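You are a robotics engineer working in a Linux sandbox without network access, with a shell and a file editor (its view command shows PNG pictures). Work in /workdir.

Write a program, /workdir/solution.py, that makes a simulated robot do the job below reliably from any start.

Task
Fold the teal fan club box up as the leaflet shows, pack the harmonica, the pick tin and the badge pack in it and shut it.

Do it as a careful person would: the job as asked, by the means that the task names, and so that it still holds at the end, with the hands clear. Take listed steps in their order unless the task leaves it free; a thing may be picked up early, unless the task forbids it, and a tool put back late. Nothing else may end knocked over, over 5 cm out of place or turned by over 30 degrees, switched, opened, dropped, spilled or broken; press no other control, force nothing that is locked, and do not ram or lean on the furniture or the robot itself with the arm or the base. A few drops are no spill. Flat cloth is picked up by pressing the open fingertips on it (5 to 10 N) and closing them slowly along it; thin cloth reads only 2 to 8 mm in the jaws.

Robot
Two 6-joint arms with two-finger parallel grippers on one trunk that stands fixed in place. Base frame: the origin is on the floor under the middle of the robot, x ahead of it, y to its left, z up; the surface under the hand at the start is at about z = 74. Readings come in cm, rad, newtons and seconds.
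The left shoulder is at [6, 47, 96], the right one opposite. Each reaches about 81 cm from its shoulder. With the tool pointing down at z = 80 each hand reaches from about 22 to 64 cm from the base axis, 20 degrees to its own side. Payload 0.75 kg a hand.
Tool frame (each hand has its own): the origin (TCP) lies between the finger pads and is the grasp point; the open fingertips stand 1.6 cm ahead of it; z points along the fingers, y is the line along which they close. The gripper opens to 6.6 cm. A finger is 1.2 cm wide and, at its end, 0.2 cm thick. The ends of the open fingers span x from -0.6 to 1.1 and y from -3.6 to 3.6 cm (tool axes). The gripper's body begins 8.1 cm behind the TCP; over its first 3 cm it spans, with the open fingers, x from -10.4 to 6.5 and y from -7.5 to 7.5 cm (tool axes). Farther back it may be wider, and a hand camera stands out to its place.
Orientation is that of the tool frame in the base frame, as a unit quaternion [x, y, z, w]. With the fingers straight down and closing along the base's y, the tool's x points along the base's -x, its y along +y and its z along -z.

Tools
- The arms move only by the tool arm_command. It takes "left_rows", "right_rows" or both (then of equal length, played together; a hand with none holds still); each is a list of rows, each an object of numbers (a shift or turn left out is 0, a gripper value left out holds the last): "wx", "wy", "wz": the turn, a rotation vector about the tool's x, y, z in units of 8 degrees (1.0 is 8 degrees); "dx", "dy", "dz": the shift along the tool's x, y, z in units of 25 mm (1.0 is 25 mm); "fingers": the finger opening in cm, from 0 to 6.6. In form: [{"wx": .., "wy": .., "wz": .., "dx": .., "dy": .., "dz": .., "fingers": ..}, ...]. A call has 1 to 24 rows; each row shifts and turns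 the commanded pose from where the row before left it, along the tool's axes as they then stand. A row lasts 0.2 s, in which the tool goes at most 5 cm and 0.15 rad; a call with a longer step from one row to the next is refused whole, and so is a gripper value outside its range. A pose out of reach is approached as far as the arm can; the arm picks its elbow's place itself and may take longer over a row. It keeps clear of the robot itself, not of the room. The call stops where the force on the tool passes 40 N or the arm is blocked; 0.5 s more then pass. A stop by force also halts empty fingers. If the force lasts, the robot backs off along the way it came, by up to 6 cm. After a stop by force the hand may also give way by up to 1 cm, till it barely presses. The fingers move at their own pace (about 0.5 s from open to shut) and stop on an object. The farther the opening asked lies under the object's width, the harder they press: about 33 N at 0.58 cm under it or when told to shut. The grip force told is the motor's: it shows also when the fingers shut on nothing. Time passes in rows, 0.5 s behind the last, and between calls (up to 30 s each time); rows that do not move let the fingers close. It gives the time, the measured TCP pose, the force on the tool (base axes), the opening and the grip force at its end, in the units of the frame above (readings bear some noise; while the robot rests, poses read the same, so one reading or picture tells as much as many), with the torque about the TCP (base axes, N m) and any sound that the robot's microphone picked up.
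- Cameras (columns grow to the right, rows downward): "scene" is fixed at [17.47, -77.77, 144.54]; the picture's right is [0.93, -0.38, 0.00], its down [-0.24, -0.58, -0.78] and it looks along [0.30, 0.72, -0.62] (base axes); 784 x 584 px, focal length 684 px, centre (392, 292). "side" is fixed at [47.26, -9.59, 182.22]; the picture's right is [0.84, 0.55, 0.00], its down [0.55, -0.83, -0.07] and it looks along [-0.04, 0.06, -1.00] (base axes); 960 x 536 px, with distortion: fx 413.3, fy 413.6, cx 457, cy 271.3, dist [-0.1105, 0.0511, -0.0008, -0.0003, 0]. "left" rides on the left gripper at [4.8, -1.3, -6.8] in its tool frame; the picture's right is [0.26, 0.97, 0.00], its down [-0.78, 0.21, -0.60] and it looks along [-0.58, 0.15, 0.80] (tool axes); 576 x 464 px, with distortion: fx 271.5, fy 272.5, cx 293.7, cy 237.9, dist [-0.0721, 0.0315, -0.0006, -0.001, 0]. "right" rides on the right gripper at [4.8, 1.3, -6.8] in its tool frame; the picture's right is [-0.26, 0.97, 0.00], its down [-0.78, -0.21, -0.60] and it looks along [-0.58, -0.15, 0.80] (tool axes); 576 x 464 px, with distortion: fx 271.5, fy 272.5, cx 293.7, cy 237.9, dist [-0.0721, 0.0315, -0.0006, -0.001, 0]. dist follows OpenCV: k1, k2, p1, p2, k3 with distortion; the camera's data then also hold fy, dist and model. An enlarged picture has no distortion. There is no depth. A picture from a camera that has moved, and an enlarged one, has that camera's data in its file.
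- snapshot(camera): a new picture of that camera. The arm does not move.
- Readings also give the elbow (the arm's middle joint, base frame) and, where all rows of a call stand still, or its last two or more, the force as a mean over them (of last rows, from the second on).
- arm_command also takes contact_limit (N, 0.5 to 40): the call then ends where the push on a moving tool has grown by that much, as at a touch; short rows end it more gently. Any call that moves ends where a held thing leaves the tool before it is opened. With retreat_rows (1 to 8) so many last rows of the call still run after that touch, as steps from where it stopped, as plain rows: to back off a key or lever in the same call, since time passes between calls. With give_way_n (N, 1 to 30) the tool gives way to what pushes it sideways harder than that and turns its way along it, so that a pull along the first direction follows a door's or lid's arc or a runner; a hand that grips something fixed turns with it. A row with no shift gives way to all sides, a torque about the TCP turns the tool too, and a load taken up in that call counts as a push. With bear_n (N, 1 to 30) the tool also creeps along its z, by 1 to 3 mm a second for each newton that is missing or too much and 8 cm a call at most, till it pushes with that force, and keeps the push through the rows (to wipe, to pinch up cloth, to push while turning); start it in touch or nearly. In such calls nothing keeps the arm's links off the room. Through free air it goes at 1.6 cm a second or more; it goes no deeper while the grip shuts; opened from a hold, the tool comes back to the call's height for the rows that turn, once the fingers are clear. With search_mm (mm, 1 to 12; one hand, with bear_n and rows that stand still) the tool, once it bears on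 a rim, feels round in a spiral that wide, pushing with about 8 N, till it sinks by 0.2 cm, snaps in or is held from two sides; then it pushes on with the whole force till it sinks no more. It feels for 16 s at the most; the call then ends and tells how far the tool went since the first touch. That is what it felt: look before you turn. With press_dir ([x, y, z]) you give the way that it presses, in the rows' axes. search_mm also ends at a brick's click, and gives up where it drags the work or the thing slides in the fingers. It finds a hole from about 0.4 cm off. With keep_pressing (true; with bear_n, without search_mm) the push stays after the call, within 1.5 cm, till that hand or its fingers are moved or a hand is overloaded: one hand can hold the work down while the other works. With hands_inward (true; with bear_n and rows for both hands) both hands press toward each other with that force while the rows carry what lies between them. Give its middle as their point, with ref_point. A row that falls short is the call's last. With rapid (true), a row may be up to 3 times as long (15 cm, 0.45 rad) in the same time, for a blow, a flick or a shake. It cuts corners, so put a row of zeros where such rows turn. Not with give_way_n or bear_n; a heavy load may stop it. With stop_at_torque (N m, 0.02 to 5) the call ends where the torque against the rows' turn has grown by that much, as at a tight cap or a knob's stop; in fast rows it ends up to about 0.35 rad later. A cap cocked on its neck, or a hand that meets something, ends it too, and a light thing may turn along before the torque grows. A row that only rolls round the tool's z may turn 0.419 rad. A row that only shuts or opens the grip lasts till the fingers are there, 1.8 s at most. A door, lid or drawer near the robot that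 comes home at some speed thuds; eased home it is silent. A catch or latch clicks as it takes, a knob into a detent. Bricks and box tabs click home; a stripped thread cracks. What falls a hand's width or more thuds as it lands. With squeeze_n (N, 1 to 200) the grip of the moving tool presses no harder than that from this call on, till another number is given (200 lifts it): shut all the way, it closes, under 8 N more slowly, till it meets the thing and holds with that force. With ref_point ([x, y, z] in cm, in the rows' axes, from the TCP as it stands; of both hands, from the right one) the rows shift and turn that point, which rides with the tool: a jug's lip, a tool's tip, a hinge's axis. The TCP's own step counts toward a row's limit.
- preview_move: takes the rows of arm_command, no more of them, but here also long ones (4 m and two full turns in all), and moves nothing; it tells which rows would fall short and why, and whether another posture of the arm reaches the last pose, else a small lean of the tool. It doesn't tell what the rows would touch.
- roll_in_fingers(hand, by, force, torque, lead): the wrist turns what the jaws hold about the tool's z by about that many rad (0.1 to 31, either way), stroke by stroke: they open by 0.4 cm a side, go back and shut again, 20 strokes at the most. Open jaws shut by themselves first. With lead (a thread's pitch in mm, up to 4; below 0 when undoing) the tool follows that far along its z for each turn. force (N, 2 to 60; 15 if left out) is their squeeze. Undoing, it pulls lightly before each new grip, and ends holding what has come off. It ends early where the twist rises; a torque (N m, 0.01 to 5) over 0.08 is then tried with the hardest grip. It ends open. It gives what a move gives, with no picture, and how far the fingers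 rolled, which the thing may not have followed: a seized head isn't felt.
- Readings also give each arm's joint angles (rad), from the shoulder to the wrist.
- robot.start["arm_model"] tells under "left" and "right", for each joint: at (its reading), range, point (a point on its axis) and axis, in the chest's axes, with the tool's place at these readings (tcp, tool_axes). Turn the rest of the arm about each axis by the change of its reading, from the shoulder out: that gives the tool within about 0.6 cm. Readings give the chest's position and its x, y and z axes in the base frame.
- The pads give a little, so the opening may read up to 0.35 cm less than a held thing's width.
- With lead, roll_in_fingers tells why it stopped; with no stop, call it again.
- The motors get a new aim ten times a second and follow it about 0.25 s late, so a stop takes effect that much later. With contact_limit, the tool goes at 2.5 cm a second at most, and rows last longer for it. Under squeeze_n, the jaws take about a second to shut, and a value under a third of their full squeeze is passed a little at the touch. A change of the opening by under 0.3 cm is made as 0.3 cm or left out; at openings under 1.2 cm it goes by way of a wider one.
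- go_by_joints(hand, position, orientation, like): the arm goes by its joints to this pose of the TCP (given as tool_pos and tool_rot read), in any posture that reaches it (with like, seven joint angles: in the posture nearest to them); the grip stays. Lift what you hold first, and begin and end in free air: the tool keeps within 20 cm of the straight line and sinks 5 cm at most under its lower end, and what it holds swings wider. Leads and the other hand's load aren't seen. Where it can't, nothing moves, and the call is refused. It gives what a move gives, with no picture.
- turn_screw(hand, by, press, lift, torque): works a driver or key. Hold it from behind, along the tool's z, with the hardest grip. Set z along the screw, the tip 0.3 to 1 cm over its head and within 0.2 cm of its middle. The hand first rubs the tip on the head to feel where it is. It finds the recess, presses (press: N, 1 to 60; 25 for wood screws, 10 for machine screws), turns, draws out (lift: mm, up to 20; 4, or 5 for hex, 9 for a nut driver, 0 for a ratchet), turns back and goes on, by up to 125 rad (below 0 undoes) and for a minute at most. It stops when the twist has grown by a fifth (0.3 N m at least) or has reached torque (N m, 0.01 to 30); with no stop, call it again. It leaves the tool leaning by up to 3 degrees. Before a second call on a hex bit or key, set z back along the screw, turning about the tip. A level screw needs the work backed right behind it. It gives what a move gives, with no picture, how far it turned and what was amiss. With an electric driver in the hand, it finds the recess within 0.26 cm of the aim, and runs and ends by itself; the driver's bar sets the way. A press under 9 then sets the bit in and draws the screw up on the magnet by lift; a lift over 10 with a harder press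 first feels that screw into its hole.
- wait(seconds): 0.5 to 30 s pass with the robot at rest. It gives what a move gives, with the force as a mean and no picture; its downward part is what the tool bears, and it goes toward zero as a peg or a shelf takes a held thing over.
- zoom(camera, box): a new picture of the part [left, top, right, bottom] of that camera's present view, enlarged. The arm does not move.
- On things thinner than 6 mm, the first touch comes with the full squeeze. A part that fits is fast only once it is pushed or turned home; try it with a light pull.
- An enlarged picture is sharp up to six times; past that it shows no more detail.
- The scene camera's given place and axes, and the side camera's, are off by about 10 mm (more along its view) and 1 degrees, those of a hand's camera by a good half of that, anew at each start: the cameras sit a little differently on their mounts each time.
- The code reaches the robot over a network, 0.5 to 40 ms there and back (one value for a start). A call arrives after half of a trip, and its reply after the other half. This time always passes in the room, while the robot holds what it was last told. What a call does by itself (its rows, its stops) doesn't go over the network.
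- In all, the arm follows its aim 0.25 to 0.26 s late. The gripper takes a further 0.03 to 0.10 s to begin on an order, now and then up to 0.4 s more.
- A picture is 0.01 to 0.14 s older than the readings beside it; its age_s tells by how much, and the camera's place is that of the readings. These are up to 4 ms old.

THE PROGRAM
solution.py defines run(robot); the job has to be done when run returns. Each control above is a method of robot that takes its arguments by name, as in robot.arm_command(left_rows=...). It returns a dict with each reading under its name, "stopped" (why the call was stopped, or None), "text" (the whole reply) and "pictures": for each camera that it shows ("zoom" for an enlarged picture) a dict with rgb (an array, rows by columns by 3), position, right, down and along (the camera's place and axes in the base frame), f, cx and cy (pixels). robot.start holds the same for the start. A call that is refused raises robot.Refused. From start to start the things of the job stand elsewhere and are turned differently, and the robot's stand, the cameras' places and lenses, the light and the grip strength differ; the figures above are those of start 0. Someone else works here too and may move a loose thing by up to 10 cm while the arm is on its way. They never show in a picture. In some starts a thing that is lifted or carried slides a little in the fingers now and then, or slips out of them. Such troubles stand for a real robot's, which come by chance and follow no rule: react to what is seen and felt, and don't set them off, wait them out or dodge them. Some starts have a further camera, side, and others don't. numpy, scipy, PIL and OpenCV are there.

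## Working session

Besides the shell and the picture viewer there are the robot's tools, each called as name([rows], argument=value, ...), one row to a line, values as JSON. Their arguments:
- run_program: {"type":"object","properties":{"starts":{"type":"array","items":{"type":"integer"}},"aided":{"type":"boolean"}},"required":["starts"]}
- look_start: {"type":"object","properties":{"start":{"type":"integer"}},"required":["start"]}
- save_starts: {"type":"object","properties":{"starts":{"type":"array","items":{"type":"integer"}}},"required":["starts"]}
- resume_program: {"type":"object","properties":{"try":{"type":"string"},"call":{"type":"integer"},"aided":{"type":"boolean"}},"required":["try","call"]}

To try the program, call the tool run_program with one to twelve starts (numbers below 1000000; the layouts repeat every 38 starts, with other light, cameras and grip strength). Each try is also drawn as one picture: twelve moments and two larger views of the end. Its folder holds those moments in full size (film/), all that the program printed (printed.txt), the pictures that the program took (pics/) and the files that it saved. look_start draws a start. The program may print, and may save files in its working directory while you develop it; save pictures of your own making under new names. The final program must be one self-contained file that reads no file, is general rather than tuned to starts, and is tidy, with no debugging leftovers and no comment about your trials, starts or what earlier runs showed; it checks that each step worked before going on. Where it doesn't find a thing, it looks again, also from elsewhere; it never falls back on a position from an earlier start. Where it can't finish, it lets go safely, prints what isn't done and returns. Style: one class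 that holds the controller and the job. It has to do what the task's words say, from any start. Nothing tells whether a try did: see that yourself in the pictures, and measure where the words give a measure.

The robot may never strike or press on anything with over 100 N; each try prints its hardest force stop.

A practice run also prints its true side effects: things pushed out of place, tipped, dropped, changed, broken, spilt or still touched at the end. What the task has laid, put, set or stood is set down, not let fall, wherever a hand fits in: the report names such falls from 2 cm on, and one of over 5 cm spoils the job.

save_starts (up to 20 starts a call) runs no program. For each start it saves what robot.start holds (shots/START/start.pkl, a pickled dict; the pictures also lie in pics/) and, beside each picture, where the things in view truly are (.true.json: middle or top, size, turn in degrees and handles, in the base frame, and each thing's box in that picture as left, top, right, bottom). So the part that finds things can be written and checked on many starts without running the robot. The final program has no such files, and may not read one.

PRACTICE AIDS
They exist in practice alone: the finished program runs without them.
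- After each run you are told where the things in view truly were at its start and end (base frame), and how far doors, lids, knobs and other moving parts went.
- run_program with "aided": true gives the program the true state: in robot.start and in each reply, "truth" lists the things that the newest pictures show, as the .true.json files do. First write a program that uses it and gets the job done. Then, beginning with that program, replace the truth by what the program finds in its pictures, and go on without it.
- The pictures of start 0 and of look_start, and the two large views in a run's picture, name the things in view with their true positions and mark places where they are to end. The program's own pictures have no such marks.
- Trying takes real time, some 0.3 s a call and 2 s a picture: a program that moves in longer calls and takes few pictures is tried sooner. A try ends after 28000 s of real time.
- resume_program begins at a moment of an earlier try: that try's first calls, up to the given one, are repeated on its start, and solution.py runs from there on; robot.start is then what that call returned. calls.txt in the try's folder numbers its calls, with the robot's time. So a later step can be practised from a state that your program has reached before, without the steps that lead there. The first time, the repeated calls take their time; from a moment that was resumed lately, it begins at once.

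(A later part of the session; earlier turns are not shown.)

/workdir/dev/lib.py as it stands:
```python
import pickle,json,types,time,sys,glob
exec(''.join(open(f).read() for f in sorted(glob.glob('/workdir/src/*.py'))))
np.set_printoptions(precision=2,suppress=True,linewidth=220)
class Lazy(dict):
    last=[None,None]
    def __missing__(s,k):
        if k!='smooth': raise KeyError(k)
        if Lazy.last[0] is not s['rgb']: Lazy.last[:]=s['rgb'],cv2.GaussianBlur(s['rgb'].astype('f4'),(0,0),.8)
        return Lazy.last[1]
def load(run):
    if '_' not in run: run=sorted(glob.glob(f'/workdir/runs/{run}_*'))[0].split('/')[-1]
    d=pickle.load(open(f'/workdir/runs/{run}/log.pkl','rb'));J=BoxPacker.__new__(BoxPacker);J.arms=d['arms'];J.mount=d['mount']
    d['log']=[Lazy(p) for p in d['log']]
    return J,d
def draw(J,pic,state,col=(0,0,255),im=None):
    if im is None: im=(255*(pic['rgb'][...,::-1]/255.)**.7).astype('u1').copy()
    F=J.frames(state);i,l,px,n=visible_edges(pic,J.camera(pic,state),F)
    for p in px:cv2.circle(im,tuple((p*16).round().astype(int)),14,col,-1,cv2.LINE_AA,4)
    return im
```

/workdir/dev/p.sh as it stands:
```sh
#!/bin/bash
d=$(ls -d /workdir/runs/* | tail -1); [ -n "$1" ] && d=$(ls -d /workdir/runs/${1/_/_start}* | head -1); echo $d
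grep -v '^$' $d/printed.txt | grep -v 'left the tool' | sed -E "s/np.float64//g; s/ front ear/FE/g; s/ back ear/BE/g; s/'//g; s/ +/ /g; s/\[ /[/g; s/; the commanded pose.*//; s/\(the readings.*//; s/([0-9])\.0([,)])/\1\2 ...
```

```bash
cd /workdir; grep -h "shut?" runs/071_*/printed.txt | cut -c1-80; python3 dev/firsts.py 071 | tail -20; cat dev/inject_body.py; cat dev/plan71.py
```

```text
  shut? True lid 89.2 4.0 out 1.359 953 (35.6, -9.7, 74.1, 0.0, 0) {'back': 51.8
  shut? True lid 90.7 3.8 out 1.285 1051 (37.6, -5.8, 74.1, 9.0, 0) {'near back 
  shut? True lid 91.0 3.5 out 1.000 960 (35.0, -10.3, 74.1, -3.0, 0) {} aim [-6.
  shut? True lid 89.1 4.0 out 1.391 904 (35.3, -10.4, 74.1, -2.0, 0) {'back': 51
  shut? True lid 92.3 3.2 out 1.311 968 (36.5, -9.8, 74.1, -1.0, 0) {} aim [-6.4
  shut? True lid 92.6 1.2 out 1.000 924 (35.1, -9.9, 74.1, -1.0, 0) {} aim [-5.7
  shut? True lid 92.6 1.1 out 1.000 918 (35.7, -10.3, 74.1, -2.0, 0) {} aim [-6.
  shut? True lid 89.1 4.0 out 1.328 897 (34.8, -10.1, 74.1, -1.0, 0) {'back': 51
  shut? True lid 92.2 1.0 out 1.000 942 (35.2, -9.7, 74.1, 0.0, 0) {} aim [-6.02
  shut? True lid 88.5 3.9 out 1.000 919 (36.3, -10.0, 74.1, -2.0, 0) {} aim [-6.
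  shut? True lid 87.6 3.9 out 1.000 869 (36.0, -10.4, 74.1, -2.0, 0) {} aim [-7.
  shut? True lid 87.9 3.9 out 1.000 838 (35.2, -9.0, 74.1, 0.0, 0) {} aim [-6.53
near 15 pinched 15 ok 12
    tilt -2.8 3 3 3
    tilt -2.2 12 12 9
far 13 pinched 13 ok 12
    tilt -2.8 1 1 1
    tilt -2.2 12 12 11
inner 14 pinched 14 ok 13
    tilt -2.8 3 3 3
    tilt -2.2 11 11 10
flap 11 pinched 11 ok 11
    tilt -2.2 11 11 11
far wing 12 pinched 12 ok 11
    tilt -2.8 1 1 1
    tilt -2.2 11 11 10
near wing 12 pinched 12 ok 10
    tilt -2.8 1 1 1
    tilt -2.2 11 11 9
VERBOSE=(12,13,14,15)
def layout(j):
    b=j.robot.truth.get('box')
    return min(CENTRES,key=lambda s:np.linalg.norm(np.subtract(CENTRES[s],b['centre'][:2]))) if b else -1
def install(j):
    drop,skip=PLAN.get(layout(j),(None,False));print('layout',layout(j),drop,skip)
    st=dict(n=0,gift=None,dropped=False,skipped=False)
    fetch,move,tuck=j.fetch,j.move,j.tuck_flap
    def f(name):
        st.update(n=0,gift=name);fetch(name)
    def m(hand,poses,*a,**k):
        if hand=='left' and j.fetched_at is not None and drop and not st['dropped'] and st['gift']==drop[0]:
            st['n']+=1
            if st['n']==drop[1]:
                st['dropped']=True;here=j.tool(hand);goal=poses[0];s=drop[2]
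                part=frame(turn(s*rotvec(goal[:3,:3]@here[:3,:3].T))@here[:3,:3],here[:3,3]+s*(goal[:3,3]-here[:3,3]))
                move(hand,[part],2.0);j.grip('left',OPEN,4);j.grip('left',0,4);print('INJECTED drop',drop);j.note('hitch','left')
                if drop[3]: raise Hitch('the left hand was stopped')
        return move(hand,poses,*a,**k)
    def t():
        if skip and not st['skipped']:
            st['skipped']=True;print('INJECTED no tuck')
            j.move("left",[j.in_front(12.5,4),j.in_front(15,7)],1.0)
            j.move("right",[j.on_lid(90,a) for a in (72,76,81)],0.4,rest=1);j.note('lid 81')
            if skip==2:
                j.expect("back",80,10);j.expect("lid",48,10);raise Hitch("injected")
            return
        tuck()
    j.fetch,j.move,j.tuck_flap=f,m,t
    return lambda:[j.__dict__.pop(k,None) for k in ('fetch','move','tuck_flap')]
def ck(s,name,old=Dev.checkpoint):
    kept={k:s.__dict__.pop(k) for k in ('fetch','move','tuck_flap') if k in s.__dict__};old(s,name);s.__dict__.update(kept)
Dev.checkpoint=ck
def att(s,title,*a,old=Dev.attempt):
    try: old(s,title,*a)
    except Trouble:
        if not title.startswith('pack'): raise
        print('GAVE UP',title);s.withdraw()
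Dev.attempt=att
def experiment(j):
    install(j);steps(j)
PLAN={0:(('harmonica',2,.4,1),1),1:(('harmonica',3,.55,1),0),2:(('harmonica',3,1,1),2),3:(('pick tin',2,.6,0),1),4:(('pick tin',3,.6,1),0),5:(('pick tin',3,.93,1),0),
7:(('badge pack',3,.3,1),1),8:(('badge pack',3,.7,1),0),11:(('badge pack',3,.92,1),0),12:(('harmonica',3,.8,0),0),14:(None,2),15:(None,0)}
```

```bash
cd /workdir; sed -n 330,520p src/b_core.py
```

```text
        """Derivatives, by the state, of where points on the panels fall along the pixel normals."""
        pose = self.camera(picture, state) @ twist(state[JITTER])
        here = project(picture, pose, points)
        pull = np.column_stack([((project(picture, pose, points + 1e-3 * axis) - here) * normals).sum(1) / 1e-3
                                for axis in np.eye(3)])
        moment = np.cross(points, pull)
        slopes, frames = np.zeros((len(points), len(state))), self.frames(state)
        slopes[:, :2] = pull[:, :2]
        slopes[:, 2] = np.radians(np.cross(points - frames[0, :3, 3], pull)[:, 2])
        for k, name in enumerate(CREASES):
            point, axis = carry(frames[k + 1], PANELS[name][1]), frames[k + 1, :3, :3] @ PANELS[name][2]
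            slopes[:, 3 + k] = np.radians(np.cross(points - point, pull) @ axis) * CARRIES[k, panels]
        for k in np.r_[ERRORS[picture["camera"]], JITTER]:
            nudged = state.copy()
            nudged[k] += 1e-5
            change = (self.camera(picture, nudged) @ twist(nudged[JITTER]) @ inverse(pose) - np.eye(4)) / 1e-5
            slopes[:, k] = -pull @ change[:3, 3] - moment @ change[(2, 0, 1), (1, 2, 0)]
        return slopes

    def fit(self, picture, prior, cover, state, wanted):
        """Refine state on the wanted edges.  Gives the state and its covariance."""
        trust = np.linalg.inv(cover)
        for shrink in (1, 0.7, 0.45, 0.3, 0.18, 0.1, 0, 0):
            index, local, pixels, normals = visible_edges(
                picture, self.camera(picture, state) @ twist(state[JITTER]), self.frames(state), wanted)
            if len(index) < 12:
                return prior, cover
            panels = EDGE_PANEL[index]

            def placed(guess):
                own = self.frames(guess)[panels]
                return np.einsum("nij,nj->ni", own[:, :3, :3], local) + own[:, :3, 3]

            slopes = self.slopes(picture, state, placed(state), normals, panels)
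            width = np.sqrt(np.einsum("ni,ij,nj->n", slopes, cover, slopes))
            reach = np.maximum(3.0, shrink * np.minimum(50, 2.2 * width))
            found, offset = match_outline(picture, pixels, normals, reach)
            found &= abs(offset - slopes @ (prior - state)) < 3.5 * width + 2
            if found.sum() < 12:
                return prior, cover
            goal = pixels + offset[:, None] * normals
            for sharpness in (3, 5, 8):
                scale = np.maximum(0.7, reach / sharpness)
                pose = self.camera(picture, state) @ twist(state[JITTER])
                miss = ((project(picture, pose, placed(state)) - goal) * normals).sum(1)
                weight = found / (1 + (miss / scale) ** 2) / (2 * scale) ** 2
                total = trust + slopes.T @ (slopes * weight[:, None])
                state = state - np.linalg.solve(total, slopes.T @ (weight * miss) + trust @ (state - prior))
        return state, np.linalg.inv(total)

    def search_folds(self, picture, pose, state, group, spreads, wanted):
        """The angles of a group of creases that the picture bears out best; None if it leaves them open."""
        entries, step = np.add(group, 3), 1.0 + len(group)
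        choices = np.array(list(itertools.product(*(np.arange(max(-12, middle - 3 * spread), min(130, middle + 3 * spread), step)
                                                    for middle, spread in zip(state[entries], spreads)))))
        votes, guess = -0.5 * (((choices - state[entries]) / spreads) ** 2).sum(1), state.copy()
        for k, angles in enumerate(choices):
            guess[entries] = angles
            votes[k] += edge_votes(picture, *visible_edges(picture, pose, self.frames(guess), wanted)[2:])
        best = choices[votes.argmax()]
        rival = votes[abs(choices - best).max(1) > 9].max(initial=0)
        return best if votes.max() > max(4 * len(group) ** 2, rival + 2.5) else None

    def track(self, picture, search, heeded):
        """Fit the estimate to the edges of the heeded panels.  Gives how the picture agrees with each panel."""
        prior, cover = self.state.copy(), self.cover.copy()
        prior[JITTER], cover[JITTER], cover[:, JITTER] = 0, 0, 0
        cover[JITTER, JITTER] = np.diag(JITTER_SPREAD ** 2)
        spread = np.sqrt(np.diag(cover)[FOLDS])
        doubtful = spread > 5

        def known():
            return (heeded & ~CARRIES[doubtful].any(0))[EDGE_PANEL]

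        state, new_cover = self.fit(picture, prior, cover, prior, known())
        pose = self.camera(picture, state) @ twist(state[JITTER])
        found_one = False
        for k, name in enumerate(CREASES):
            if not search or not doubtful[k] or CARRIES[:k, k + 1][doubtful[:k]].any():
                continue
            group = [k] + [n for n in range(k + 1, len(CREASES)) if doubtful[n] and CREASES[n] == SEARCHED_WITH.get(name)]
            doubtful[group] = False
            angles = self.search_folds(picture, pose, state, group, spread[group], known() & CARRIES[k][EDGE_PANEL])
            doubtful[group] = angles is None
            if not doubtful[k]:
                state, found_one, entries = state.copy(), True, np.add(group, 3)
                state[entries] = prior[entries] = angles
                cover[entries], cover[:, entries] = 0, 0
                cover[entries, entries] = 3 ** 2
        if found_one:
            state, new_cover = self.fit(picture, prior, cover, state, known())
        self.state, self.cover = state, new_cover
        return agreement(picture, self.camera(picture) @ twist(state[JITTER]), self.frames(), known())

    def correct(self, picture, search=True):
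        """Correct the estimate by a picture, allowing for a shifted box and for bent panels.  False if nothing fits."""
        for k in 3 + np.flatnonzero(CARRIES[self.state[FOLDS] > 10].any(0)[1:]):
            self.cover[k, k] = max(self.cover[k, k], CREEP ** 2)
        state, cover, outcomes = self.state, self.cover, []
        for shift in (0, 1.2, 3):
            heeded, cost = np.ones(len(NAMES), bool), 3 * shift
            while True:
                self.state, self.cover = state.copy(), cover.copy()
                self.loosen_box(shift, 2.5 * shift)
                shown, belied = self.track(picture, search, heeded)
                against, bent = belied.sum() + cost, belied > 5 + shown
                if against < 6 + 0.3 * shown.sum() and not outcomes and heeded.all():
                    return True
                if against < 8 + 0.5 * shown.sum():
                    outcomes.append((shown.sum() - against, self.state, self.cover))
                if not bent.any() or not heeded.all():
                    break
                heeded, cost = ~bent, cost + 0.4 * belied[bent].sum()
        _, self.state, self.cover = max(outcomes, key=lambda outcome: outcome[0], default=(0, state, cover))
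        return bool(outcomes)

    def sight_fingers(self, picture):
        """Correct the hand camera's mount from where the open fingers show in its picture."""
        hand = picture["camera"]
        shares = np.linspace(0.15, 0.85, 6)[:, None, None]
        way = np.tile(FINGER_LINES[:, 1] - FINGER_LINES[:, 0], (6, 1))
        points = (FINGER_LINES[:, 0] + shares * way[:3]).reshape(-1, 3) + [0, self.reading[hand + "_grip_width"] / 2, 0]
        points, way = np.vstack([points, points * (1, -1, 1)]), np.vstack([way, way * (1, -1, 1)])
        columns = np.r_[ERRORS[hand]][6:]
        prior, trust = self.state.copy(), np.linalg.inv(self.cover)

        def pixels_of(places, errors):
            return project(picture, self.mount[hand] @ twist(errors), places)

        state = prior.copy()
        for reach in (12, 8, 5, 3, 3):
            pixels = pixels_of(points, state[columns])
            normals = (pixels_of(points + 0.01 * way, state[columns]) - pixels)[:, ::-1] * (-1, 1)
            normals *= (np.sign(points[:, 1]) / np.linalg.norm(normals, axis=1))[:, None]
            steps = np.arange(-reach - 6, reach + 6.01, 0.5)
            green = colours_at(picture, pixels[:, None] + steps[None, :, None] * normals[:, None])[..., 1]
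            offset, score = best_peak(np.gradient(gaussian_filter1d(green, 1.0, axis=1), axis=1),
                                      np.roll(green, -4, 1) > 1.5 * np.roll(green, 4, 1), steps, reach)
            if (score > 1).mean() < 0.7:
                return False
            slopes = np.zeros((len(points), len(state)))
            slopes[:, columns] = np.column_stack([((pixels_of(points, state[columns] + 1e-5 * nudge) - pixels)
                                                   * normals).sum(1) / 1e-5 for nudge in np.eye(6)])
            weight = (score > 1) / (1 + (2 * offset / reach) ** 2) / 2.5 ** 2
            total = trust + slopes.T @ (slopes * weight[:, None])
            state = state + np.linalg.solve(total, slopes.T @ (weight * offset) - trust @ (state - prior))
        self.state, self.cover = state, np.linalg.inv(total)
        return True

    def place(self, point, lean=(0, 0), spin=0, part=(0.25, 0, TIP)):
        """The TCP pose that brings a part of the tool to a point; point, lean and spin are in the box frame."""
        return self.box() @ frame(attitude(lean, spin), point) @ frame(origin=np.negative(part))

    def locate_box(self, pictures, yaws):
        """Find the box, folded as estimated, anywhere on the table."""
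        corners = [carry(pose, np.column_stack([PANELS[name][3], np.zeros(len(PANELS[name][3]))]))
                   for name, pose in zip(NAMES, panel_frames(np.eye(4), self.state[FOLDS]))]
        maps = [(teal_evidence(from_above(picture, self.camera(picture), TABLE)),
                 self.box()[:3, 3] - self.camera(picture)[:3, 3]) for picture in pictures]
        scores = np.array([sum(silhouette_score(evidence, corners, view, yaw) for evidence, view in maps) for yaw in yaws])
        best, row, column = np.unravel_index(scores.argmax(), scores.shape)
        self.cover[BOX], self.cover[:, BOX] = 0, 0
        self.state[BOX] = *MAP_XY[row, column], yaws[best]
        self.loosen_box(2.5, 4)
```

```bash
cd /workdir; cat src/a_geom.py
```

```text
"""Fold the teal mailer box as its leaflet shows, pack the three gifts and shut the lid.

Lengths are in cm and fold angles in degrees.  The box frame has its origin in the middle
of the floor panel: u points to the far side, v to the front wall, w up.
"""
import itertools
import re

import cv2
import numpy as np
from scipy.ndimage import gaussian_filter1d
from scipy.spatial.transform import Rotation

TABLE = 74.0
HALF = 0.15  # half the card's thickness
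HANDS = ("left", "right")
OPEN = 6.6
TIP = 1.6  # the fingertips' lead over the TCP
DOWN = np.diag([-1.0, 1.0, -1.0])
X, Y, Z = np.eye(3)
SIGN = {"far": 1, "near": -1, "front": 1, "back": -1}
SIDES = ("near", "far")
STAND = 20.0, 84.0  # the robot's stand lies nearer than this x and lower than this z
BODY = np.array([(-10.4, 0, -8.1), (-10.4, 0, -13), (6.5, 0, -5.8), (0, -7.5, -8.1), (0, 7.5, -8.1)])
# Size of each gift; its place in the box (u, v, yaw); and its tilt as it is set down there, which
# keeps the fingers off the walls and the wrist within reach.
GIFTS = {"harmonica": ((10.2, 2.7, 1.9), (-0.5, -5.0, 180), 32),
         "pick tin": ((6.2, 4.6, 1.9), (-2.9, 1.8, 90), 5),
         "badge pack": ((8.5, 5.0, 2.0), (3.3, 1.7, 90), -10)}
BOARD = 0.9  # thickness of the board that the gifts lie on


class Trouble(Exception):
    """A step could not be done."""


class Hitch(Trouble):
    """Something went otherwise than planned; the step may be tried again."""


# ---------------------------------------------------------------- geometry

def unit(v):
    v = np.asarray(v, float)
    return v / np.linalg.norm(v)


def turn(vector):
    """Rotation matrix of a rotation vector in radians."""
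    return cv2.Rodrigues(np.asarray(vector, float))[0]


def rot(axis, degrees):
    return turn(unit(axis) * np.radians(degrees))


def rotvec(matrix):
    return Rotation.from_matrix(matrix).as_rotvec()


def frame(rotation=np.eye(3), origin=(0, 0, 0)):
    pose = np.eye(4)
    pose[:3, :3], pose[:3, 3] = rotation, origin
    return pose


def about(point, rotation):
    return frame(rotation, point - rotation @ point)


def inverse(pose):
    return frame(pose[:3, :3].T, -pose[:3, :3].T @ pose[:3, 3])


def carry(pose, points):
    return np.asarray(points, float) @ pose[:3, :3].T + pose[:3, 3]


def twist(six):
    return frame(turn(six[3:]), six[:3])


def polar(degrees):
    return np.array([np.cos(np.radians(degrees)), np.sin(np.radians(degrees))])


def wrap(degrees):
    return (degrees + 180) % 360 - 180


def within(polygon, points):
    a, b = polygon, np.roll(polygon, -1, 0)
    x, y = points[:, :1], points[:, 1:2]
    cut = (b[:, 0] - a[:, 0]) * (y - a[:, 1]) / (b[:, 1] - a[:, 1] + 1e-12) + a[:, 0]
    return (((a[:, 1] > y) != (b[:, 1] > y)) & (x < cut)).sum(1) % 2 == 1


def attitude(lean, spin):
    """Tool axes: fingers down, spun about the vertical, then leant so that they point along lean."""
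    return turn(np.radians([lean[1], -lean[0], 0])) @ rot(Z, spin) @ DOWN


def lean_and_spin(rotation):
    along = rotation[:, 2]
    size = np.hypot(*along[:2])
    lean = along[:2] / max(size, 1e-9) * np.degrees(np.arctan2(size, -along[2]))
    upright = turn(np.radians([-lean[1], lean[0], 0])) @ rotation
    return lean, np.degrees(np.arctan2(-upright[0, 1], upright[1, 1]))


# ---------------------------------------------------------------- the blank

def make_panels():
    """Name -> (parent, point on the crease, crease axis, anticlockwise outline when flat)."""
    def mirrored(half):
        return half + [(-u, v) for u, v in half[::-1]]

    panels = {
        "floor": (None, (0, 0), (1, 0), mirrored([(8.15, -8.66), (8.15, 8.66)])),
        "front": ("floor", (0, 8.66), (1, 0), mirrored([(8.15, 8.66), (8.15, 13.66)])),
        "top": ("front", (0, 13.66), (1, 0), mirrored([(7.82, 13.66), (7.82, 14.32)])),
        "inner": ("top", (0, 14.32), (1, 0), mirrored(
            [(7.82, 14.32), (7.57, 19.1), (6.15, 19.1), (5.95, 19.4), (2.95, 19.4), (2.75, 19.1)])),
        "back": ("floor", (0, -8.66), (-1, 0), mirrored([(8.15, -13.66), (8.15, -8.66)])),
        "lid": ("back", (0, -13.66), (-1, 0), mirrored([(7.82, -29.8), (7.82, -13.66)])),
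        "flap": ("lid", (0, -29.8), (-1, 0), mirrored([(6.05, -33.95), (7.2, -29.8)])),
    }
    for name, sign in (("near", -1), ("far", 1)):
        parts = {
            "": ("floor", (8.15, 0), (0, -sign), [(8.15, -8.33), (13.15, -8.33), (13.15, 8.33), (8.15, 8.33)]),
            " front ear": (name, (0, 8.33), (1, 0),
                           [(8.45, 8.33), (12.98, 8.33), (12.98, 12.15), (12.0, 14.26), (8.45, 14.26)]),
            " back ear": (name, (0, -8.33), (-1, 0),
                          [(8.45, -14.14), (11.98, -14.14), (12.98, -12.1), (12.98, -8.33), (8.45, -8.33)]),
            " wing": ("lid", (7.82, 0), (0, -sign), [(7.82, -29.1), (11.87, -27.6), (11.87, -18.8), (10.92, -16.95),
                                                     (9.83, -15.47), (8.85, -14.68), (7.82, -14.27)]),
        }
        for part, (parent, (u, v), axis, outline) in parts.items():
            panels[name + part] = (parent, (sign * u, v), axis, [(sign * a, b) for a, b in outline][::sign])
    return {name: (parent, np.array([*point, 0.0]), np.array([*axis, 0.0]), np.array(outline, float))
            for name, (parent, point, axis, outline) in panels.items()}


PANELS = make_panels()
NAMES = list(PANELS)
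CREASES = NAMES[1:]
SEARCHED_WITH = {"front": "inner", "back": "lid"}
SLOTS = [np.array([(u + a * 1.8, 8.0 + b * 0.21) for a, b in ((-1, -1), (-1, 1), (1, 1), (1, -1))])
         for u in (-4.45, 4.45)]


def carried_by(crease, panel):
    return panel is not None and (panel == crease or carried_by(crease, PANELS[panel][0]))


CARRIES = np.array([[carried_by(crease, panel) for panel in NAMES] for crease in CREASES])


def springback(angle):
    """The angle at which a crease comes to rest after being bent that far."""
    return max(0, 0.6 * (angle - 15))


def panel_frames(box, angles):
    frames = {"floor": box}
    for name, angle in zip(CREASES, angles):
        parent, point, axis, _ = PANELS[name]
        frames[name] = frames[parent] @ about(point, rot(axis, angle))
    return np.array([frames[name] for name in NAMES])


def make_edges(step=0.5):
    """Points along all cut edges: panel number, place on the flat blank, direction."""
    outlines = [(k, PANELS[name][3]) for k, name in enumerate(NAMES)] + [(0, slot) for slot in SLOTS]
    panel, place, way = [], [], []
    for k, outline in outlines:
        for a, b in zip(outline, np.roll(outline, -1, 0)):
            count = int(np.linalg.norm(b - a) / step)
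            for share in (np.arange(count) + 0.5) / max(count, 1):
                point, along = a + share * (b - a), unit(b - a)
                beyond = (point + 0.05 * np.array([along[1], -along[0]]))[None]
                crease = any(within(other, beyond)[0] for _, other in outlines[:len(NAMES)])
                in_slot = any(within(slot, beyond)[0] for slot in SLOTS)
                panel.append((k, crease and not in_slot))
                place.append([*point, 0])
                way.append([*along, 0])
    return np.array(panel)[:, 0], np.array(panel)[:, 1] == 1, np.array(place), np.array(way)


EDGE_PANEL, EDGE_IS_CREASE, EDGE_PLACE, EDGE_WAY = make_edges()


def first_hit(frames, eye, rays):
    """How far along each ray the first panel lies, and its number (-1 for none)."""
    depth, which = np.full(len(rays), np.inf), np.full(len(rays), -1)
    for k, pose in enumerate(frames):
        start, way = carry(inverse(pose), eye), rays @ pose[:3, :3]
        for face in (-HALF, HALF):
            reach = (face - start[2]) / np.where(abs(way[:, 2]) < 1e-9, 1e-9, way[:, 2])
            spot = (start + reach[:, None] * way)[:, :2]
            hit = (reach > 0) & (reach < depth) & within(PANELS[NAMES[k]][3], spot)
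            if k == 0:
                hit &= ~within(SLOTS[0], spot) & ~within(SLOTS[1], spot)
            depth[hit], which[hit] = reach[hit], k
    return depth, which


# ---------------------------------------------------------------- pictures

def read_picture(data):
    axes = np.column_stack([data["right"], data["down"], data["along"]])
    return {"rgb": data["rgb"],
            "smooth": cv2.GaussianBlur(data["rgb"].astype("f4"), (0, 0), 0.8),
            "pose": frame(Rotation.from_matrix(axes).as_matrix(), data["position"]),
            "lens": np.array([[data["f"], 0, data["cx"] - 0.5], [0, data.get("fy", data["f"]), data["cy"] - 0.5],
                              [0, 0, 1.0]]),
            "dist": np.array(data.get("dist", np.zeros(5)), float)}


def project(picture, pose, points):
    """Pixels of base-frame points for a camera at pose; far outside the picture for points behind it."""
    local = carry(inverse(pose), points)
    depth = np.maximum(local[..., 2], 1e-3)
    x, y = np.clip(local[..., 0] / depth, -3, 3), np.clip(local[..., 1] / depth, -3, 3)
    k1, k2, p1, p2, k3 = picture["dist"]
    r = x * x + y * y
    gain = 1 + r * (k1 + r * (k2 + r * k3))
    bent = np.stack([x * gain + 2 * p1 * x * y + p2 * (r + 2 * x * x),
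                     y * gain + p1 * (r + 2 * y * y) + 2 * p2 * x * y], -1)
    return np.where(local[..., 2:] > 1, bent * np.diag(picture["lens"])[:2] + picture["lens"][:2, 2], -1e4)


def rays_of(picture, pose, pixels):
    flat = cv2.undistortPoints(np.asarray(pixels, float).reshape(-1, 1, 2), picture["lens"], picture["dist"])
    return np.column_stack([flat.reshape(-1, 2), np.ones(len(flat))]) @ pose[:3, :3].T


def in_view(picture, pixels, margin=3):
    height, width = picture["rgb"].shape[:2]
    return ((pixels > margin) & (pixels < (width - 1 - margin, height - 1 - margin))).all(-1)


def colours_at(picture, pixels):
    return cv2.remap(picture["smooth"], pixels[..., 0].astype("f4"), pixels[..., 1].astype("f4"), cv2.INTER_LINEAR)


def tealness(colours):
    return (colours[..., 1] - colours[..., 0]) / (colours[..., 1] + colours[..., 0] + 12)


def visible_edges(picture, pose, frames, wanted=True):
    """Where the camera sees a teal face end: edge number, point in its panel, pixel, outward normal."""
    own = frames[EDGE_PANEL]

    def placed(local):
        return np.einsum("nij,nj->ni", own[:, :3, :3], local) + own[:, :3, 3]

    def pixels_of(local):
        return project(picture, pose, placed(local))

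    middle = pixels_of(EDGE_PLACE)
    normal = (pixels_of(EDGE_PLACE + 0.05 * EDGE_WAY) - middle)[:, ::-1] * (1, -1)
    normal /= np.linalg.norm(normal, axis=1)[:, None] + 1e-9
    normal *= np.sign(((pixels_of(EDGE_PLACE + 0.05 * np.cross(EDGE_WAY, Z)) - middle) * normal).sum(1))[:, None]
    face = np.sign(((pose[:3, 3] - own[:, :3, 3]) * own[:, :3, 2]).sum(1))
    cut_width = 2 * ((pixels_of(EDGE_PLACE - HALF * face[:, None] * Z) - middle) * normal).sum(1)
    face = np.where(EDGE_IS_CREASE & (cut_width > 0), -face, face)
    cut_width = np.where(EDGE_IS_CREASE, 0, np.maximum(cut_width, 0))
    local = EDGE_PLACE + HALF * face[:, None] * Z
    pixels = pixels_of(local)
    index = np.flatnonzero(in_view(picture, pixels) & normal.any(1) & wanted)
    if len(index):
        beyond = pixels[index] + (cut_width[index, None] + 1) * normal[index]
        depth, behind = first_hit(frames, pose[:3, 3], rays_of(picture, pose, beyond))
        free = depth > carry(inverse(pose), placed(local)[index])[:, 2] + 0.8
        index = index[free & ((behind < 0) | (cut_width[index] > 1.5))]
    return index, local[index], pixels[index], normal[index]


def best_peak(strength, allowed, steps, reach):
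    """For each row, the offset of the strongest allowed peak (nearer ones are favoured) and its height."""
    peak = (strength >= np.roll(strength, 1, 1)) & (strength > np.roll(strength, -1, 1))
    score = np.where(peak & allowed & (abs(steps) <= reach), strength * np.exp(-0.5 * (steps / reach) ** 2), 0)
    rows, k = np.arange(len(score)), np.clip(score.argmax(1), 1, len(steps) - 2)
    a, b, c = strength[rows, k - 1], strength[rows, k], strength[rows, k + 1]
    return steps[k] + 0.25 * (a - c) / np.minimum(a - 2 * b + c, -1e-6), score.max(1)


def match_outline(picture, pixels, normals, reach):
    """Search along each normal for the end of the teal: found, offset."""
    steps = np.arange(-np.max(reach) - 6, np.max(reach) + 6.01, 0.5)
    colours = colours_at(picture, pixels[:, None] + steps[None, :, None] * normals[:, None])
    red, teal = colours[..., 0], tealness(colours)
    inside, red_inside = np.roll(teal, 4, 1), np.roll(red, 4, 1)
    tan_outside = np.max([(np.roll(teal, -k, 1) < 0.5 * inside) & (np.roll(red, -k, 1) > 1.05 * red_inside)
                          for k in (2, 4, 7)], 0)
    fall = np.gradient(gaussian_filter1d(red - colours[..., 1], 1.0, axis=1), axis=1)
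    offset, score = best_peak(fall, (inside > 0.1) & tan_outside, steps, np.reshape(reach, (-1, 1)))
    return score > 1, offset


def edge_votes(picture, pixels, normals):
    """How well the picture bears out these edges."""
    if len(pixels) == 0:
        return 0
    found = match_outline(picture, pixels, normals, 4.0)[0]
    inside = colours_at(picture, (pixels - 5 * normals)[None])[0]
    return np.where(found, 1, -0.3 * (tealness(inside) > 0.1) - (tealness(inside) < -0.06) * (inside[:, 0] > 70)).sum()


def agreement(picture, pose, frames, wanted):
    """For each panel, how many of the wanted edge points the picture shows, and how many it belies."""
    index, _, pixels, normals = visible_edges(picture, pose, frames, wanted)
    if len(index) == 0:
        return np.zeros((2, len(NAMES)))
    found = match_outline(picture, pixels, normals, 3.0)[0]
    inside, outside = (teal_evidence(colours_at(picture, (pixels + k * normals)[None])[0]) for k in (-4, 8))
    bare = first_hit(frames, pose[:3, 3], rays_of(picture, pose, pixels + 8 * normals))[1] < 0
    belied = ~found & ((inside < 0) | (inside + outside == 2) & bare)
    return np.array([np.bincount(EDGE_PANEL[index], counted, len(NAMES)) for counted in (found, belied)])


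MAP_ORIGIN, MAP_CELL, MAP_SHAPE = np.array([0.0, -80.0]), 0.5, (200, 280)
MAP_XY = MAP_ORIGIN + MAP_CELL * np.dstack(np.meshgrid(*map(np.arange, MAP_SHAPE), indexing="ij"))


def from_above(picture, pose, height, places=MAP_XY):
    """The picture's colours on a level grid; black where it shows nothing."""
    points = np.dstack([places, np.full(places.shape[:2], height)])
    return colours_at(picture, project(picture, pose, points))


def teal_evidence(colours):
    """1 for the card's teal, -1 for anything else that is bright, 0 for the robot and for shade."""
    teal = tealness(colours)
    return (teal > 0.12) * 1.0 - ((teal < -0.04) & (colours[..., 0] > 60))


def silhouette_score(evidence, corners, view, yaw):
    """For each cell of a map, how well the box fits there; corners are its panels', view is the line of sight."""
    half = 90
    mask = np.zeros((2 * half + 1,) * 2, "u1")
    for panel in corners:
        turned = panel @ rot(Z, yaw).T
        cells = (turned - turned[:, 2:] * view / view[2])[:, :2] / MAP_CELL + half
        cv2.fillPoly(mask, [np.round(cells[:, ::-1]).astype("i4")], 1)
    template = 2.0 * mask - cv2.dilate(mask, np.ones((13, 13), "u1"))
    return cv2.filter2D(evidence, -1, template / mask.sum(), borderType=cv2.BORDER_CONSTANT)


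def chroma(colours):
    """Log ratios of red to green and of green to blue."""
    return -np.diff(np.log(colours + 4), axis=-1)


def wood_colour(picture):
    colours = picture["smooth"]
    return np.median(colours[(tealness(colours) < -0.04) & (colours[..., 0] > 70)], 0)


def gift_evidence(name, colours, wood):
    """1 for a gift's colours, -1 for others, 0 for what may hide them: the fingers, deep shade and glare."""
    red, yellow = np.moveaxis(chroma(colours) - chroma(wood), -1, 0)
    light = colours.max(-1) / wood.max()
    if name == "pick tin":
        own = (red > 0.32) & (yellow < -0.1)
    elif name == "badge pack":
        own = (yellow > 0.2) & (abs(red) < 0.3)
    else:
        own = (yellow < -0.2) & (abs(red + 0.22) < 0.13) & (light > 0.5) | (abs(red - 0.35) < 0.17) & (abs(yellow + 0.1) < 0.15)
    unsure = (light < 0.3) | (colours[..., 1] > 1.35 * wood[1]) & (name == "badge pack")
    return np.where(own & (light > 0.2), 1.0, unsure - 1.0)


def is_ground(colours, wood):
    """Where a picture shows the table, the board or the card."""
    wooden = (abs(chroma(colours) - chroma(wood)) < 0.15).all(-1) & (colours.max(-1) > 0.5 * wood.max())
    return wooden | (tealness(colours) > 0.12)


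def gift_corners(name, place):
    """The corners, lower four first, of a gift that lies at place (x, y, z of its underside, yaw)."""
    corners = [(a / 2, b / 2, c) for c in (0, 1) for a, b in ((-1, -1), (1, -1), (1, 1), (-1, 1))]
    return carry(frame(rot(Z, place[3]), place[:3]), np.multiply(corners, GIFTS[name][0]))


def covered(evidence, pixels):
    """The evidence within the convex hull of these pixels."""
    mask = np.zeros(evidence.shape, "u1")
    cv2.fillConvexPoly(mask, cv2.convexHull(np.round(16 * np.clip(pixels, -2000, 2000)).astype("i4")), 1, shift=4)
    return evidence[mask > 0]


def climb(score, start, steps):
    """Go from start to where score is highest, by ever smaller steps."""
    place = np.array(start, float)
    for size in (1, 1, 1, 0.5, 0.5, 0.25, 0.25, 0.25, 0.12, 0.12, 0.06):
        for step in np.multiply(steps, size):
            place = max((place, place + step, place - step), key=score)
    return place
```

```bash
cd /workdir; for s in 76 77 78 79 80 81 83 84 88 90 91; do echo "== $s: $(grep -v '^ *est' runs/071_start$s/printed.txt | grep -E "^##|'top':" | sed -E "s/^## ([0-9]+).*/[\1]/; s/^ *([a-z]+).*'top': ([-0-9.]+).*/\1:\2/" | tr '\n' ' ' | sed 's/.*\[7\]/[7]/')"; grep FINAL runs/071_start$s/printed.txt | cut -c1-120; done; cat dev/ed.py; cat dev/e25.py
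```

```text
== 76: [7] seated:94.0 [8] [9] [10] [11] back:86.2 [12] [13] [14] [15] 
== 77: [7] seated:94.2 [8] [9] [10] [11] back:91.0 [12] [13] [14] [15] FINAL {'front': 89, 'top': 91, 'inner': 88, 'back': 88, 'lid': 92, 'flap': 87, 'near': 89, 'near front ear': 90, 'near back ear': 89, 'near wing': 90, 'far': 89, 'far front ear': 90, 'far back ear': 89, 'far wing': 90} 
FINAL {'front': 89, 'top': 91, 'inner': 88, 'back': 88, 'lid': 92, 'flap': 87, 'near': 89, 'near front ear': 90, 'near b
== 78: [7] seated:94.0 [8] [9] [10] [11] back:80.4 [12] [13] [14] [15] 
== 79: [7] seated:94.0 [8] [9] [10] [11] back:91.5 [12] [13] [14] [15] 
== 80: [7] seated:93.9 [8] [9] [10] [11] back:89.3 [12] [13] [14] [15] FINAL {'front': 89, 'top': 89, 'inner': 90, 'back': 90, 'lid': 91, 'flap': 89, 'near': 89, 'near front ear': 90, 'near back ear': 90, 'near wing': 89, 'far': 89, 'far front ear': 90, 'far back ear': 90, 'far wing': 91} 
FINAL {'front': 89, 'top': 89, 'inner': 90, 'back': 90, 'lid': 91, 'flap': 89, 'near': 89, 'near front ear': 90, 'near b
== 81: [7] seated:93.6 [8] [9] [10] [11] back:87.3 [12] [13] [14] [15] FINAL {'front': 89, 'top': 87, 'inner': 92, 'back': 87, 'lid': 91, 'flap': 88, 'near': 89, 'near front ear': 90, 'near back ear': 89, 'near wing': 91, 'far': 89, 'far front ear': 90, 'far back ear': 89, 'far wing': 92} 
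FINAL {'front': 89, 'top': 87, 'inner': 92, 'back': 87, 'lid': 91, 'flap': 88, 'near': 89, 'near front ear': 90, 'near b
== 83: [7] seated:93.9 [8] [9] [10] [11] back:89.6 [12] [13] [14] [15] 
== 84: [7] seated:94.0 [8] [9] [10] [11] back:81.0 [12] [13] [14] [15] FINAL {'front': 90, 'top': 81, 'inner': 98, 'back': 89, 'lid': 91, 'flap': 89, 'near': 89, 'near front ear': 90, 'near back ear': 90, 'near wing': 94, 'far': 89, 'far front ear': 90, 'far back ear': 90, 'far wing': 92} 
FINAL {'front': 90, 'top': 81, 'inner': 98, 'back': 89, 'lid': 91, 'flap': 89, 'near': 89, 'near front ear': 90, 'near b
== 88: [7] seated:93.9 [8] [9] [10] [11] back:89.0 [12] [13] [14] [15] FINAL {'front': 89, 'top': 89, 'inner': 90, 'back': 88, 'lid': 91, 'flap': 88, 'near': 89, 'near front ear': 90, 'near back ear': 90, 'near wing': 91, 'far': 89, 'far front ear': 90, 'far back ear': 90, 'far wing': 91} 
FINAL {'front': 89, 'top': 89, 'inner': 90, 'back': 88, 'lid': 91, 'flap': 88, 'near': 89, 'near front ear': 90, 'near b
== 90: [7] seated:94.0 [8] [9] [10] [11] back:87.1 [12] [13] [14] [15] FINAL {'front': 89, 'top': 87, 'inner': 92, 'back': 88, 'lid': 93, 'flap': 87, 'near': 90, 'near front ear': 90, 'near back ear': 90, 'near wing': 89, 'far': 91, 'far front ear': 90, 'far back ear': 90, 'far wing': 90} 
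FINAL {'front': 89, 'top': 87, 'inner': 92, 'back': 88, 'lid': 93, 'flap': 87, 'near': 90, 'near front ear': 90, 'near b
== 91: [7] seated:94.0 [8] [9] [10] [11] back:89.1 [12] [13] [14] [15] FINAL {'front': 89, 'top': 89, 'inner': 90, 'back': 88, 'lid': 91, 'flap': 89, 'near': 89, 'near front ear': 90, 'near back ear': 90, 'near wing': 90, 'far': 89, 'far front ear': 90, 'far back ear': 90, 'far wing': 91} 
FINAL {'front': 89, 'top': 89, 'inner': 90, 'back': 88, 'lid': 91, 'flap': 89, 'near': 89, 'near front ear': 90, 'near b
def sub(path, old, new):
    s=open('/workdir/src/'+path).read()
    assert s.count(old)==1, (s.count(old), old)
    open('/workdir/src/'+path,'w').write(s.replace(old,new))
def method(path, name, new):
    """replace a whole method (or delete it, with new='')"""
    import re
    s=open('/workdir/src/'+path).read()
    m=re.search(r'^    def '+name+r'\(.*?(?=^    def |^    # ----|\Z)', s, re.S|re.M)
    assert m, name
    open('/workdir/src/'+path,'w').write(s[:m.start()]+(new.strip('\n')+'\n\n' if new else '')+s[m.end():])
J='c_job.py';C='b_core.py';G='a_geom.py'
def experiment(j):
    j.state[BOX]=35,-10,0
    for h in HANDS: j.synchronise(h); j.park(h)
    for k,st in enumerate(((33,10,59),(52,54,38),(82,60,31),(80,48,59),(65,40,50),(89,70,35),(90,88,90))):
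        for n in CREASES: j.expect(n,90,1)
        for n,a in zip(('back','lid','flap'),st): j.expect(n,a,1)
        j.step=20+k
        try: j.shut()
        except Hitch as h: print('MOCK',st,h)
        j.withdraw()
```

```bash
cd /workdir; for s in 84 78 77; do W=260 dev/p.sh 071_$s | sed -n '/^## 11/,/^## 12/p' | cut -c1-260;  done; grep -n "def note" -A32 dev/devkit.py 2>/dev/null | head -60; ls dev | head -80
```

```text
## 11 raise the back wall
 back 729 (35.1,-10,1,0) {top: 81,back: 32,lid: 14.2,flap: 57.8,nearBE: 83.1,farBE: 83.1} aim [-0.03 -20.2 23.67] is [0.14 -20.26 23.83] F [5 2 1.] w 6.61 0.0
 est [35 -9.9 1.1] {top: (93,1),inner: (88,2),nearBE: (77,3)}
== checkpoint s12 call 729 t 1291.1
## 12 pack the harmonica
## 11 raise the back wall
 back 689 (34.3,-10.6,-2,0) {top: 80.4,back: 31.3,lid: 14.8,flap: 59.2,nearBE: 82.9} aim [0.53 -20.15 23.62] is [0.61 -20.11 23.72] F [5 2 1.] w 6.6 0.1
 est [35.1 -10.4 -1.5] {top: (93,1),inner: (88,2),back: (28,1),lid: (19,1),flap: (55,1),nearBE: (77,3),farBE: (80,3)}
== checkpoint s12 call 689 t 1256.1
## 12 pack the harmonica
## 11 raise the back wall
 back 703 (34.7,-10.5,-1,0) {top: 91,back: 34.3,lid: 5.4,nearBE: 84.5} aim [0 -20.32 23.64] is [-0.03 -20.27 23.69] F [4 3 1.] w 6.59 0.1
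 est [35 -10.5 -0.2] {nearBE: (81,3)}
== checkpoint s12 call 703 t 1228.5
## 12 pack the harmonica
agree.py
base0.py
build.py
cal.py
cal1.py
cal2.py
cal3.py
centres.py
clear.py
crimps.py
e1.py
e10.py
e11.py
e12.py
e13.py
e14.py
e15.py
e16.py
e17.py
e18.py
e19.py
e2.py
e20.py
e21.py
e22.py
e23.py
e24.py
e25.py
e3.py
e4.py
e5.py
e6.py
e7.py
e8.py
e9.py
ed.py
fing.py
firsts.py
full.py
harness.py
inject.py
inject_body.py
kp.py
layouts.py
leads.py
lib.py
lifts.py
mock.py
mont.py
mont_items.py
moves.py
mv.py
p.sh
plan71.py
pr.sh
qual.py
rej.py
replay.py
retrack.py
show.py
srch.py
st.sh
sum.sh
t_col.py
t_find.py
t_gift.py
t_gift2.py
t_held.py
t_pack.py
vis.py
```

```bash
cd /workdir; cat dev/harness.py; cat dev/full.py; cat dev/build.py; cat dev/mv.py; python3 dev/mv.py 071_start84 712 729 left;  python3 dev/mv.py 071_start84 712 729 right
```

```text
import pickle, base64, zlib, traceback, time
np.set_printoptions(precision=2, suppress=True, linewidth=220)
SHORT = {'right side':'near','left side':'far','right front ear':'near front ear','left front ear':'far front ear','right back ear':'near back ear','left back ear':'far back ear','front wall':'front','wall top':'top','inner wall':'inner','back wall':'back','lid':'lid','lid flap':'flap','right lid wing':'near wing','left lid wing':'far wing'}
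class Proxy:
    def __init__(s, robot, n0=0):
        s.r, s.start, s.Refused, s.n, s.truth, s.fresh = robot, robot.start, robot.Refused, n0, {}, {}
        s.take(robot.start)
    def take(s, r):
        if 'truth' in r:
            s.fresh = {}
            for o in r['truth']:
                n = o['name'].replace('teal fan club box', '').strip() or 'box'
                s.truth[SHORT.get(n, n)] = s.fresh[SHORT.get(n, n)] = o
    def __getattr__(s, name):
        def f(**k):
            s.n += 1
            r = getattr(s.r, name)(**k); s.take(r)
            if r.get('stopped'): print('   STOPPED call', s.n, r['stopped'])
            for l in r['text'].split('\n'):
                if any(w in l.lower() for w in ('sound', 'click', 'thud', 'hear', 'short', 'crack')): print('   NOTE call', s.n, l[:200])
            return r
        return f
class Dev(BoxPacker):
    def __init__(s, robot, saved=None):
        s.log, s.moves = [], []
        if saved:
            s.__dict__.update(min(pickle.loads(zlib.decompress(base64.b64decode(saved))), key=lambda d: abs(d['reading']['time']-robot.start['time'])+np.abs(np.subtract(d['reading']['right_tool_pos'], robot.start['right_tool_pos'])).sum()*(not globals().get('MOCK')))); s.robot = Proxy(robot, s.n0)
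            s.__dict__.setdefault('holding', dict.fromkeys(HANDS)); s.__dict__.setdefault('shown', 0)
            if 'slack' not in s.__dict__: s.slack={h:np.zeros(6) for h in HANDS}; s.learnt={h:np.zeros((2,6)) for h in HANDS}
        else:
            BoxPacker.__init__(s, Proxy(robot))
    def checkpoint(s, name):
        s.n0 = s.robot.n
        d = {k: v for k, v in s.__dict__.items() if k not in ('robot', 'log', 'moves')}
        d['reading'] = {k: v for k, v in s.reading.items() if k not in ('pictures', 'truth')}
        pickle.dump(d, open(f'ck_{name}.pkl', 'wb')); print('== checkpoint', name, 'call', s.n0, 't', s.reading['time'])
    def play(s, rows, **o):
        ok = BoxPacker.play(s, rows, **o)
        for h in rows: s.moves.append((s.robot.n, h, s.aim[h].copy(), s.slack[h].copy(), s.read_joints(h), s.read_pose(h), s.command[h].copy(), s.reading[h+'_ft_force']+s.reading[h+'_ft_torque']))
        return ok
    def snap(s, name):
        p = BoxPacker.snap(s, name); p['call'] = s.robot.n
        s.log.append(dict({k: v for k, v in p.items() if k != 'smooth'}, state=s.state.copy(), cover=s.cover.copy(), truth=dict(s.robot.fresh), reading={k: v for k, v in s.reading.items() if k not in ('pictures', 'truth', 'text')}))
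        return p
    def correct(s, p, *a, **k):
        n = BoxPacker.correct(s, p, *a, **k)
        if s.log and s.log[-1].get('call') == p.get('call'): s.log[-1].update(after=s.state.copy(), n=n)
        return n
    def tr(s, tag=''):
        t = s.robot.fresh; b = t.get('box')
        print('  ', tag, 'call', s.robot.n, 'true', b and (b['centre'], wrap(b['yaw']+180), b['tilt']), {k: round(t[k]['now']) for k in CREASES if k in t and abs(t[k]['now']) >= .5}, 'est', s.state[BOX])
    def cheat(s):
        for k in CREASES:
            if k in s.robot.fresh: s.state[3+CREASES.index(k)] = s.robot.fresh[k]['now']
    def say(s, hand, tag='', point=(0, 0, TIP)):
        T = s.tool(hand); A = s.forward(hand, s.aim[hand]+s.joint_errors(hand))[0]; I = inverse(s.box())
        print('  ', tag, hand, 'aim', carry(I@A, point), 'is', carry(I@T, point), 'F', np.array(s.reading[hand+'_ft_force'])@s.box()[:3,:3], 'w', s.reading[hand+'_grip_width'], s.reading[hand+'_grasp_force'])
    def peek(s, tag, hand='right', part=(0.25, 0, TIP), cam='scene'):
        s.snap(cam); t = s.robot.fresh; b = t.get('box'); T = s.tool(hand); A = s.forward(hand, s.aim[hand]+s.joint_errors(hand))[0]; I = inverse(s.box())
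        print(' ', tag, s.robot.n, b and (*b['centre'], wrap(b['yaw']+180), b['tilt']), {k: round(t[k]['now'],1) for k in CREASES if k in t and abs(t[k]['now']) >= .7}, 'aim', carry(I@A, part), 'is', carry(I@T, part), 'F', (np.array(s.reading[hand+'_ft_force'])@s.box()[:3,:3]).round(0), 'w', s.reading[hand+'_grip_width'], s.reading[hand+'_grasp_force'])
    def dump(s):
        pickle.dump(dict(log=s.log, moves=s.moves, arms=s.arms, mount=s.mount), open('log.pkl', 'wb'))
def run(robot):
    j = Dev(robot, SAVED)
    try: experiment(j)
    except Trouble: print('Not done'); j.withdraw()
    except Exception: print(traceback.format_exc())
    j.dump(); print('\n' * 3000)
def note(s, tag, hand='right', do=True):
    fresh = s.log and s.log[-1]['call'] == s.robot.n
    if not do or not (fresh or getattr(s, 'step', 0) in VERBOSE or tag in ('hitch', 'end', 'locked', 'seated', 'shut')): return
    if s.robot.truth:
        if not fresh: s.snap(getattr(s, 'notecam', 'scene'))
        t = s.robot.fresh; b = t.get('box')
    else: t = {}; b = None
    A = s.forward(hand, s.aim[hand]+s.joint_errors(hand))[0]; I = inverse(s.box())
    print(' ', tag, s.robot.n, b and (*b['centre'], wrap(b['yaw']+180), b['tilt']), changed(s, t), 'aim', carry(I@A, (.25,0,TIP)), 'is', s.tip(hand), 'F', (np.array(s.reading[hand+'_ft_force'])@s.box()[:3,:3]).round(0), 'w', s.width(hand), s.squeeze(hand))
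def changed(s, t):
    last = s.__dict__.setdefault('last', {}); out = {}
    for k in CREASES:
        if k in t and abs(t[k]['now']-last.get(k, 0)) >= 1.5: out[k] = last[k] = round(t[k]['now'], 1)
    for k in GIFTS:
        if k in t and np.abs(np.subtract(t[k]['centre'], last.get(k, 0))).max() > .25: last[k] = t[k]['centre']; out[k] = (*t[k]['centre'], t[k]['yaw'], t[k]['tilt'])
    return out
Dev.note = note
def est(s):
    t = s.robot.truth
    print('   est', s.state[BOX].round(1), {k: (round(s.fold(k)), round(s.doubt(k))) for k in CREASES if k in t and (abs(s.fold(k)-t[k]['now']) > 3 or s.doubt(k) > 4)})
Dev.est = est
VERBOSE = ()
def steps(j, a=None, b=99):
    if a is None: a = getattr(j, 'step', -1) + 1
    P = list(j.plan())
    if a == 0: j.find_blank()
    for k in range(a, min(b, len(P))):
        print('##', k, P[k][0]); j.step = k; j.attempt(*P[k]); j.checkpoint(f's{k+1}')
    if b >= len(P): j.withdraw(); j.note('end'); print('FINAL', {k: round(j.robot.truth[k]['now']) for k in CREASES if k in j.robot.truth})
VERBOSE=(12,13,14,15)
def experiment(j): steps(j)
import sys,glob,base64,zlib,pickle,re
# build.py exp.py [RUN_START:step ...]  |  build.py final
src=''.join(open(f).read() for f in sorted(glob.glob('/workdir/src/*.py'))).rstrip()+'\n'
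if sys.argv[1]!='final':
    cks=[]
    for a in sys.argv[2:]:
        r,k=a.split(':');r=r.replace('_','_start');d=pickle.load(open(f'/workdir/runs/{r}/ck_{"s"*k.isdigit()}{k}.pkl','rb'))
        d.setdefault('step',int(k)-1 if k.isdigit() else 7);cks.append(d);print(r,'call',d['n0'])
    saved=base64.b64encode(zlib.compress(pickle.dumps(cks))).decode() if cks else None
    src+=open('/workdir/dev/harness.py').read()+f'SAVED={saved!r}\n'+open(sys.argv[1]).read()
else:
    src=re.sub(r'^ *self\.(note|est|checkpoint)\(.*\n','',src,flags=re.M)+'\n\ndef run(robot):\n    BoxPacker(robot).run()\n'
compile(src,'s','exec');open('/workdir/solution.py','w').write(src)
import sys;sys.path.insert(0,'/workdir/dev')
from lib import *
# mv.py RUN first last [hand]: aims and places of the fingertips in the box frame
J,d=load(sys.argv[1]);a,b=map(int,sys.argv[2:4])
for n,h,aim,sl,q,T,C,F in d['moves']:
    if a<=n<=b and h in (sys.argv[4:] or HANDS):
        p=([p for p in d['log'] if p['call']<=n] or d['log'][:1])[-1];J.state=p.get('after',p['state']);I=inverse(J.box())
        A=I@J.forward(h,aim+J.joint_errors(h))[0];R=I@J.forward(h,q+J.joint_errors(h))[0]
        print(n,h[0],'aim',carry(A,(.25,0,TIP)),'is',carry(R,(.25,0,TIP)),'F',np.round(F[:3]),'dq',np.degrees(aim-q).round(1))
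712 l aim [-0.    0.    0.25] is [-0.05  0.3   0.18] F [-2.  4. 20.] dq [ 0.1  0.3 -0.7  0.1 -0.1  0.1]
713 l aim [-0.    0.    0.25] is [-0.09  0.21  0.14] F [-6. 12. 27.] dq [-0.1  0.2 -0.6  0.3  0.1 -0.3]
724 l aim [-0.09  0.21  0.74] is [-0.06  0.28  0.76] F [ 4. -8. -3.] dq [ 0.   0.2 -0.5  0.1  0.4 -0.3]
725 l aim [-0.09  0.21 10.14] is [ 0.   0.3 10.2] F [ 2. -0. -4.] dq [ 0.   0.4 -0.8  0.3  0.6 -0.3]
726 l aim [-4.45 42.04 24.25] is [-4.44 41.88 24.32] F [ 4. -3.  1.] dq [-0.3  0.5 -0.4  0.1  0.8 -0.5]
714 r aim [ -2.   -33.29   6.07] is [ -1.98 -33.31   6.  ] F [-0.  0.  3.] dq [ 0.  -0.2  0.2  0.1 -0.  -0.1]
716 r aim [ -2.   -30.79   1.74] is [ -1.98 -30.74   1.73] F [ 1. -1.  3.] dq [ 0.  -0.1  0.1 -0.2 -0.1  0.4]
717 r aim [ -2.   -30.79   1.74] is [ -2.12 -30.77   1.55] F [ 0. -1.  1.] dq [-0.1 -0.2 -0.2 -0.1  0.4  0. ]
719 r aim [-2.   -5.97 22.67] is [-2.15 -5.9  22.29] F [-6. -9. -3.] dq [-0.  -0.1 -0.5 -0.5  0.5 -0.6]
721 r aim [ -2.   -20.22  18.7 ] is [ -2.07 -20.27  18.74] F [5. 4. 0.] dq [ 0.   0.2 -0.2 -0.1  0.  -0.2]
722 r aim [ -2.   -20.22  18.7 ] is [ -2.13 -20.32  18.71] F [ 3.  4. -1.] dq [ 0.   0.3 -0.4 -0.1  0.1  0. ]
723 r aim [ -2.1  -17.3   23.88] is [ -2.16 -17.14  23.82] F [-4. -4. -2.] dq [-0.3 -0.1  0.   0.   0.1  0.1]
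728 r aim [ -0.   -20.25  23.67] is [  0.16 -20.35  23.76] F [5. 2. 1.] dq [ 0.3 -0.2  0.4 -0.1 -0.3  0.2]
```

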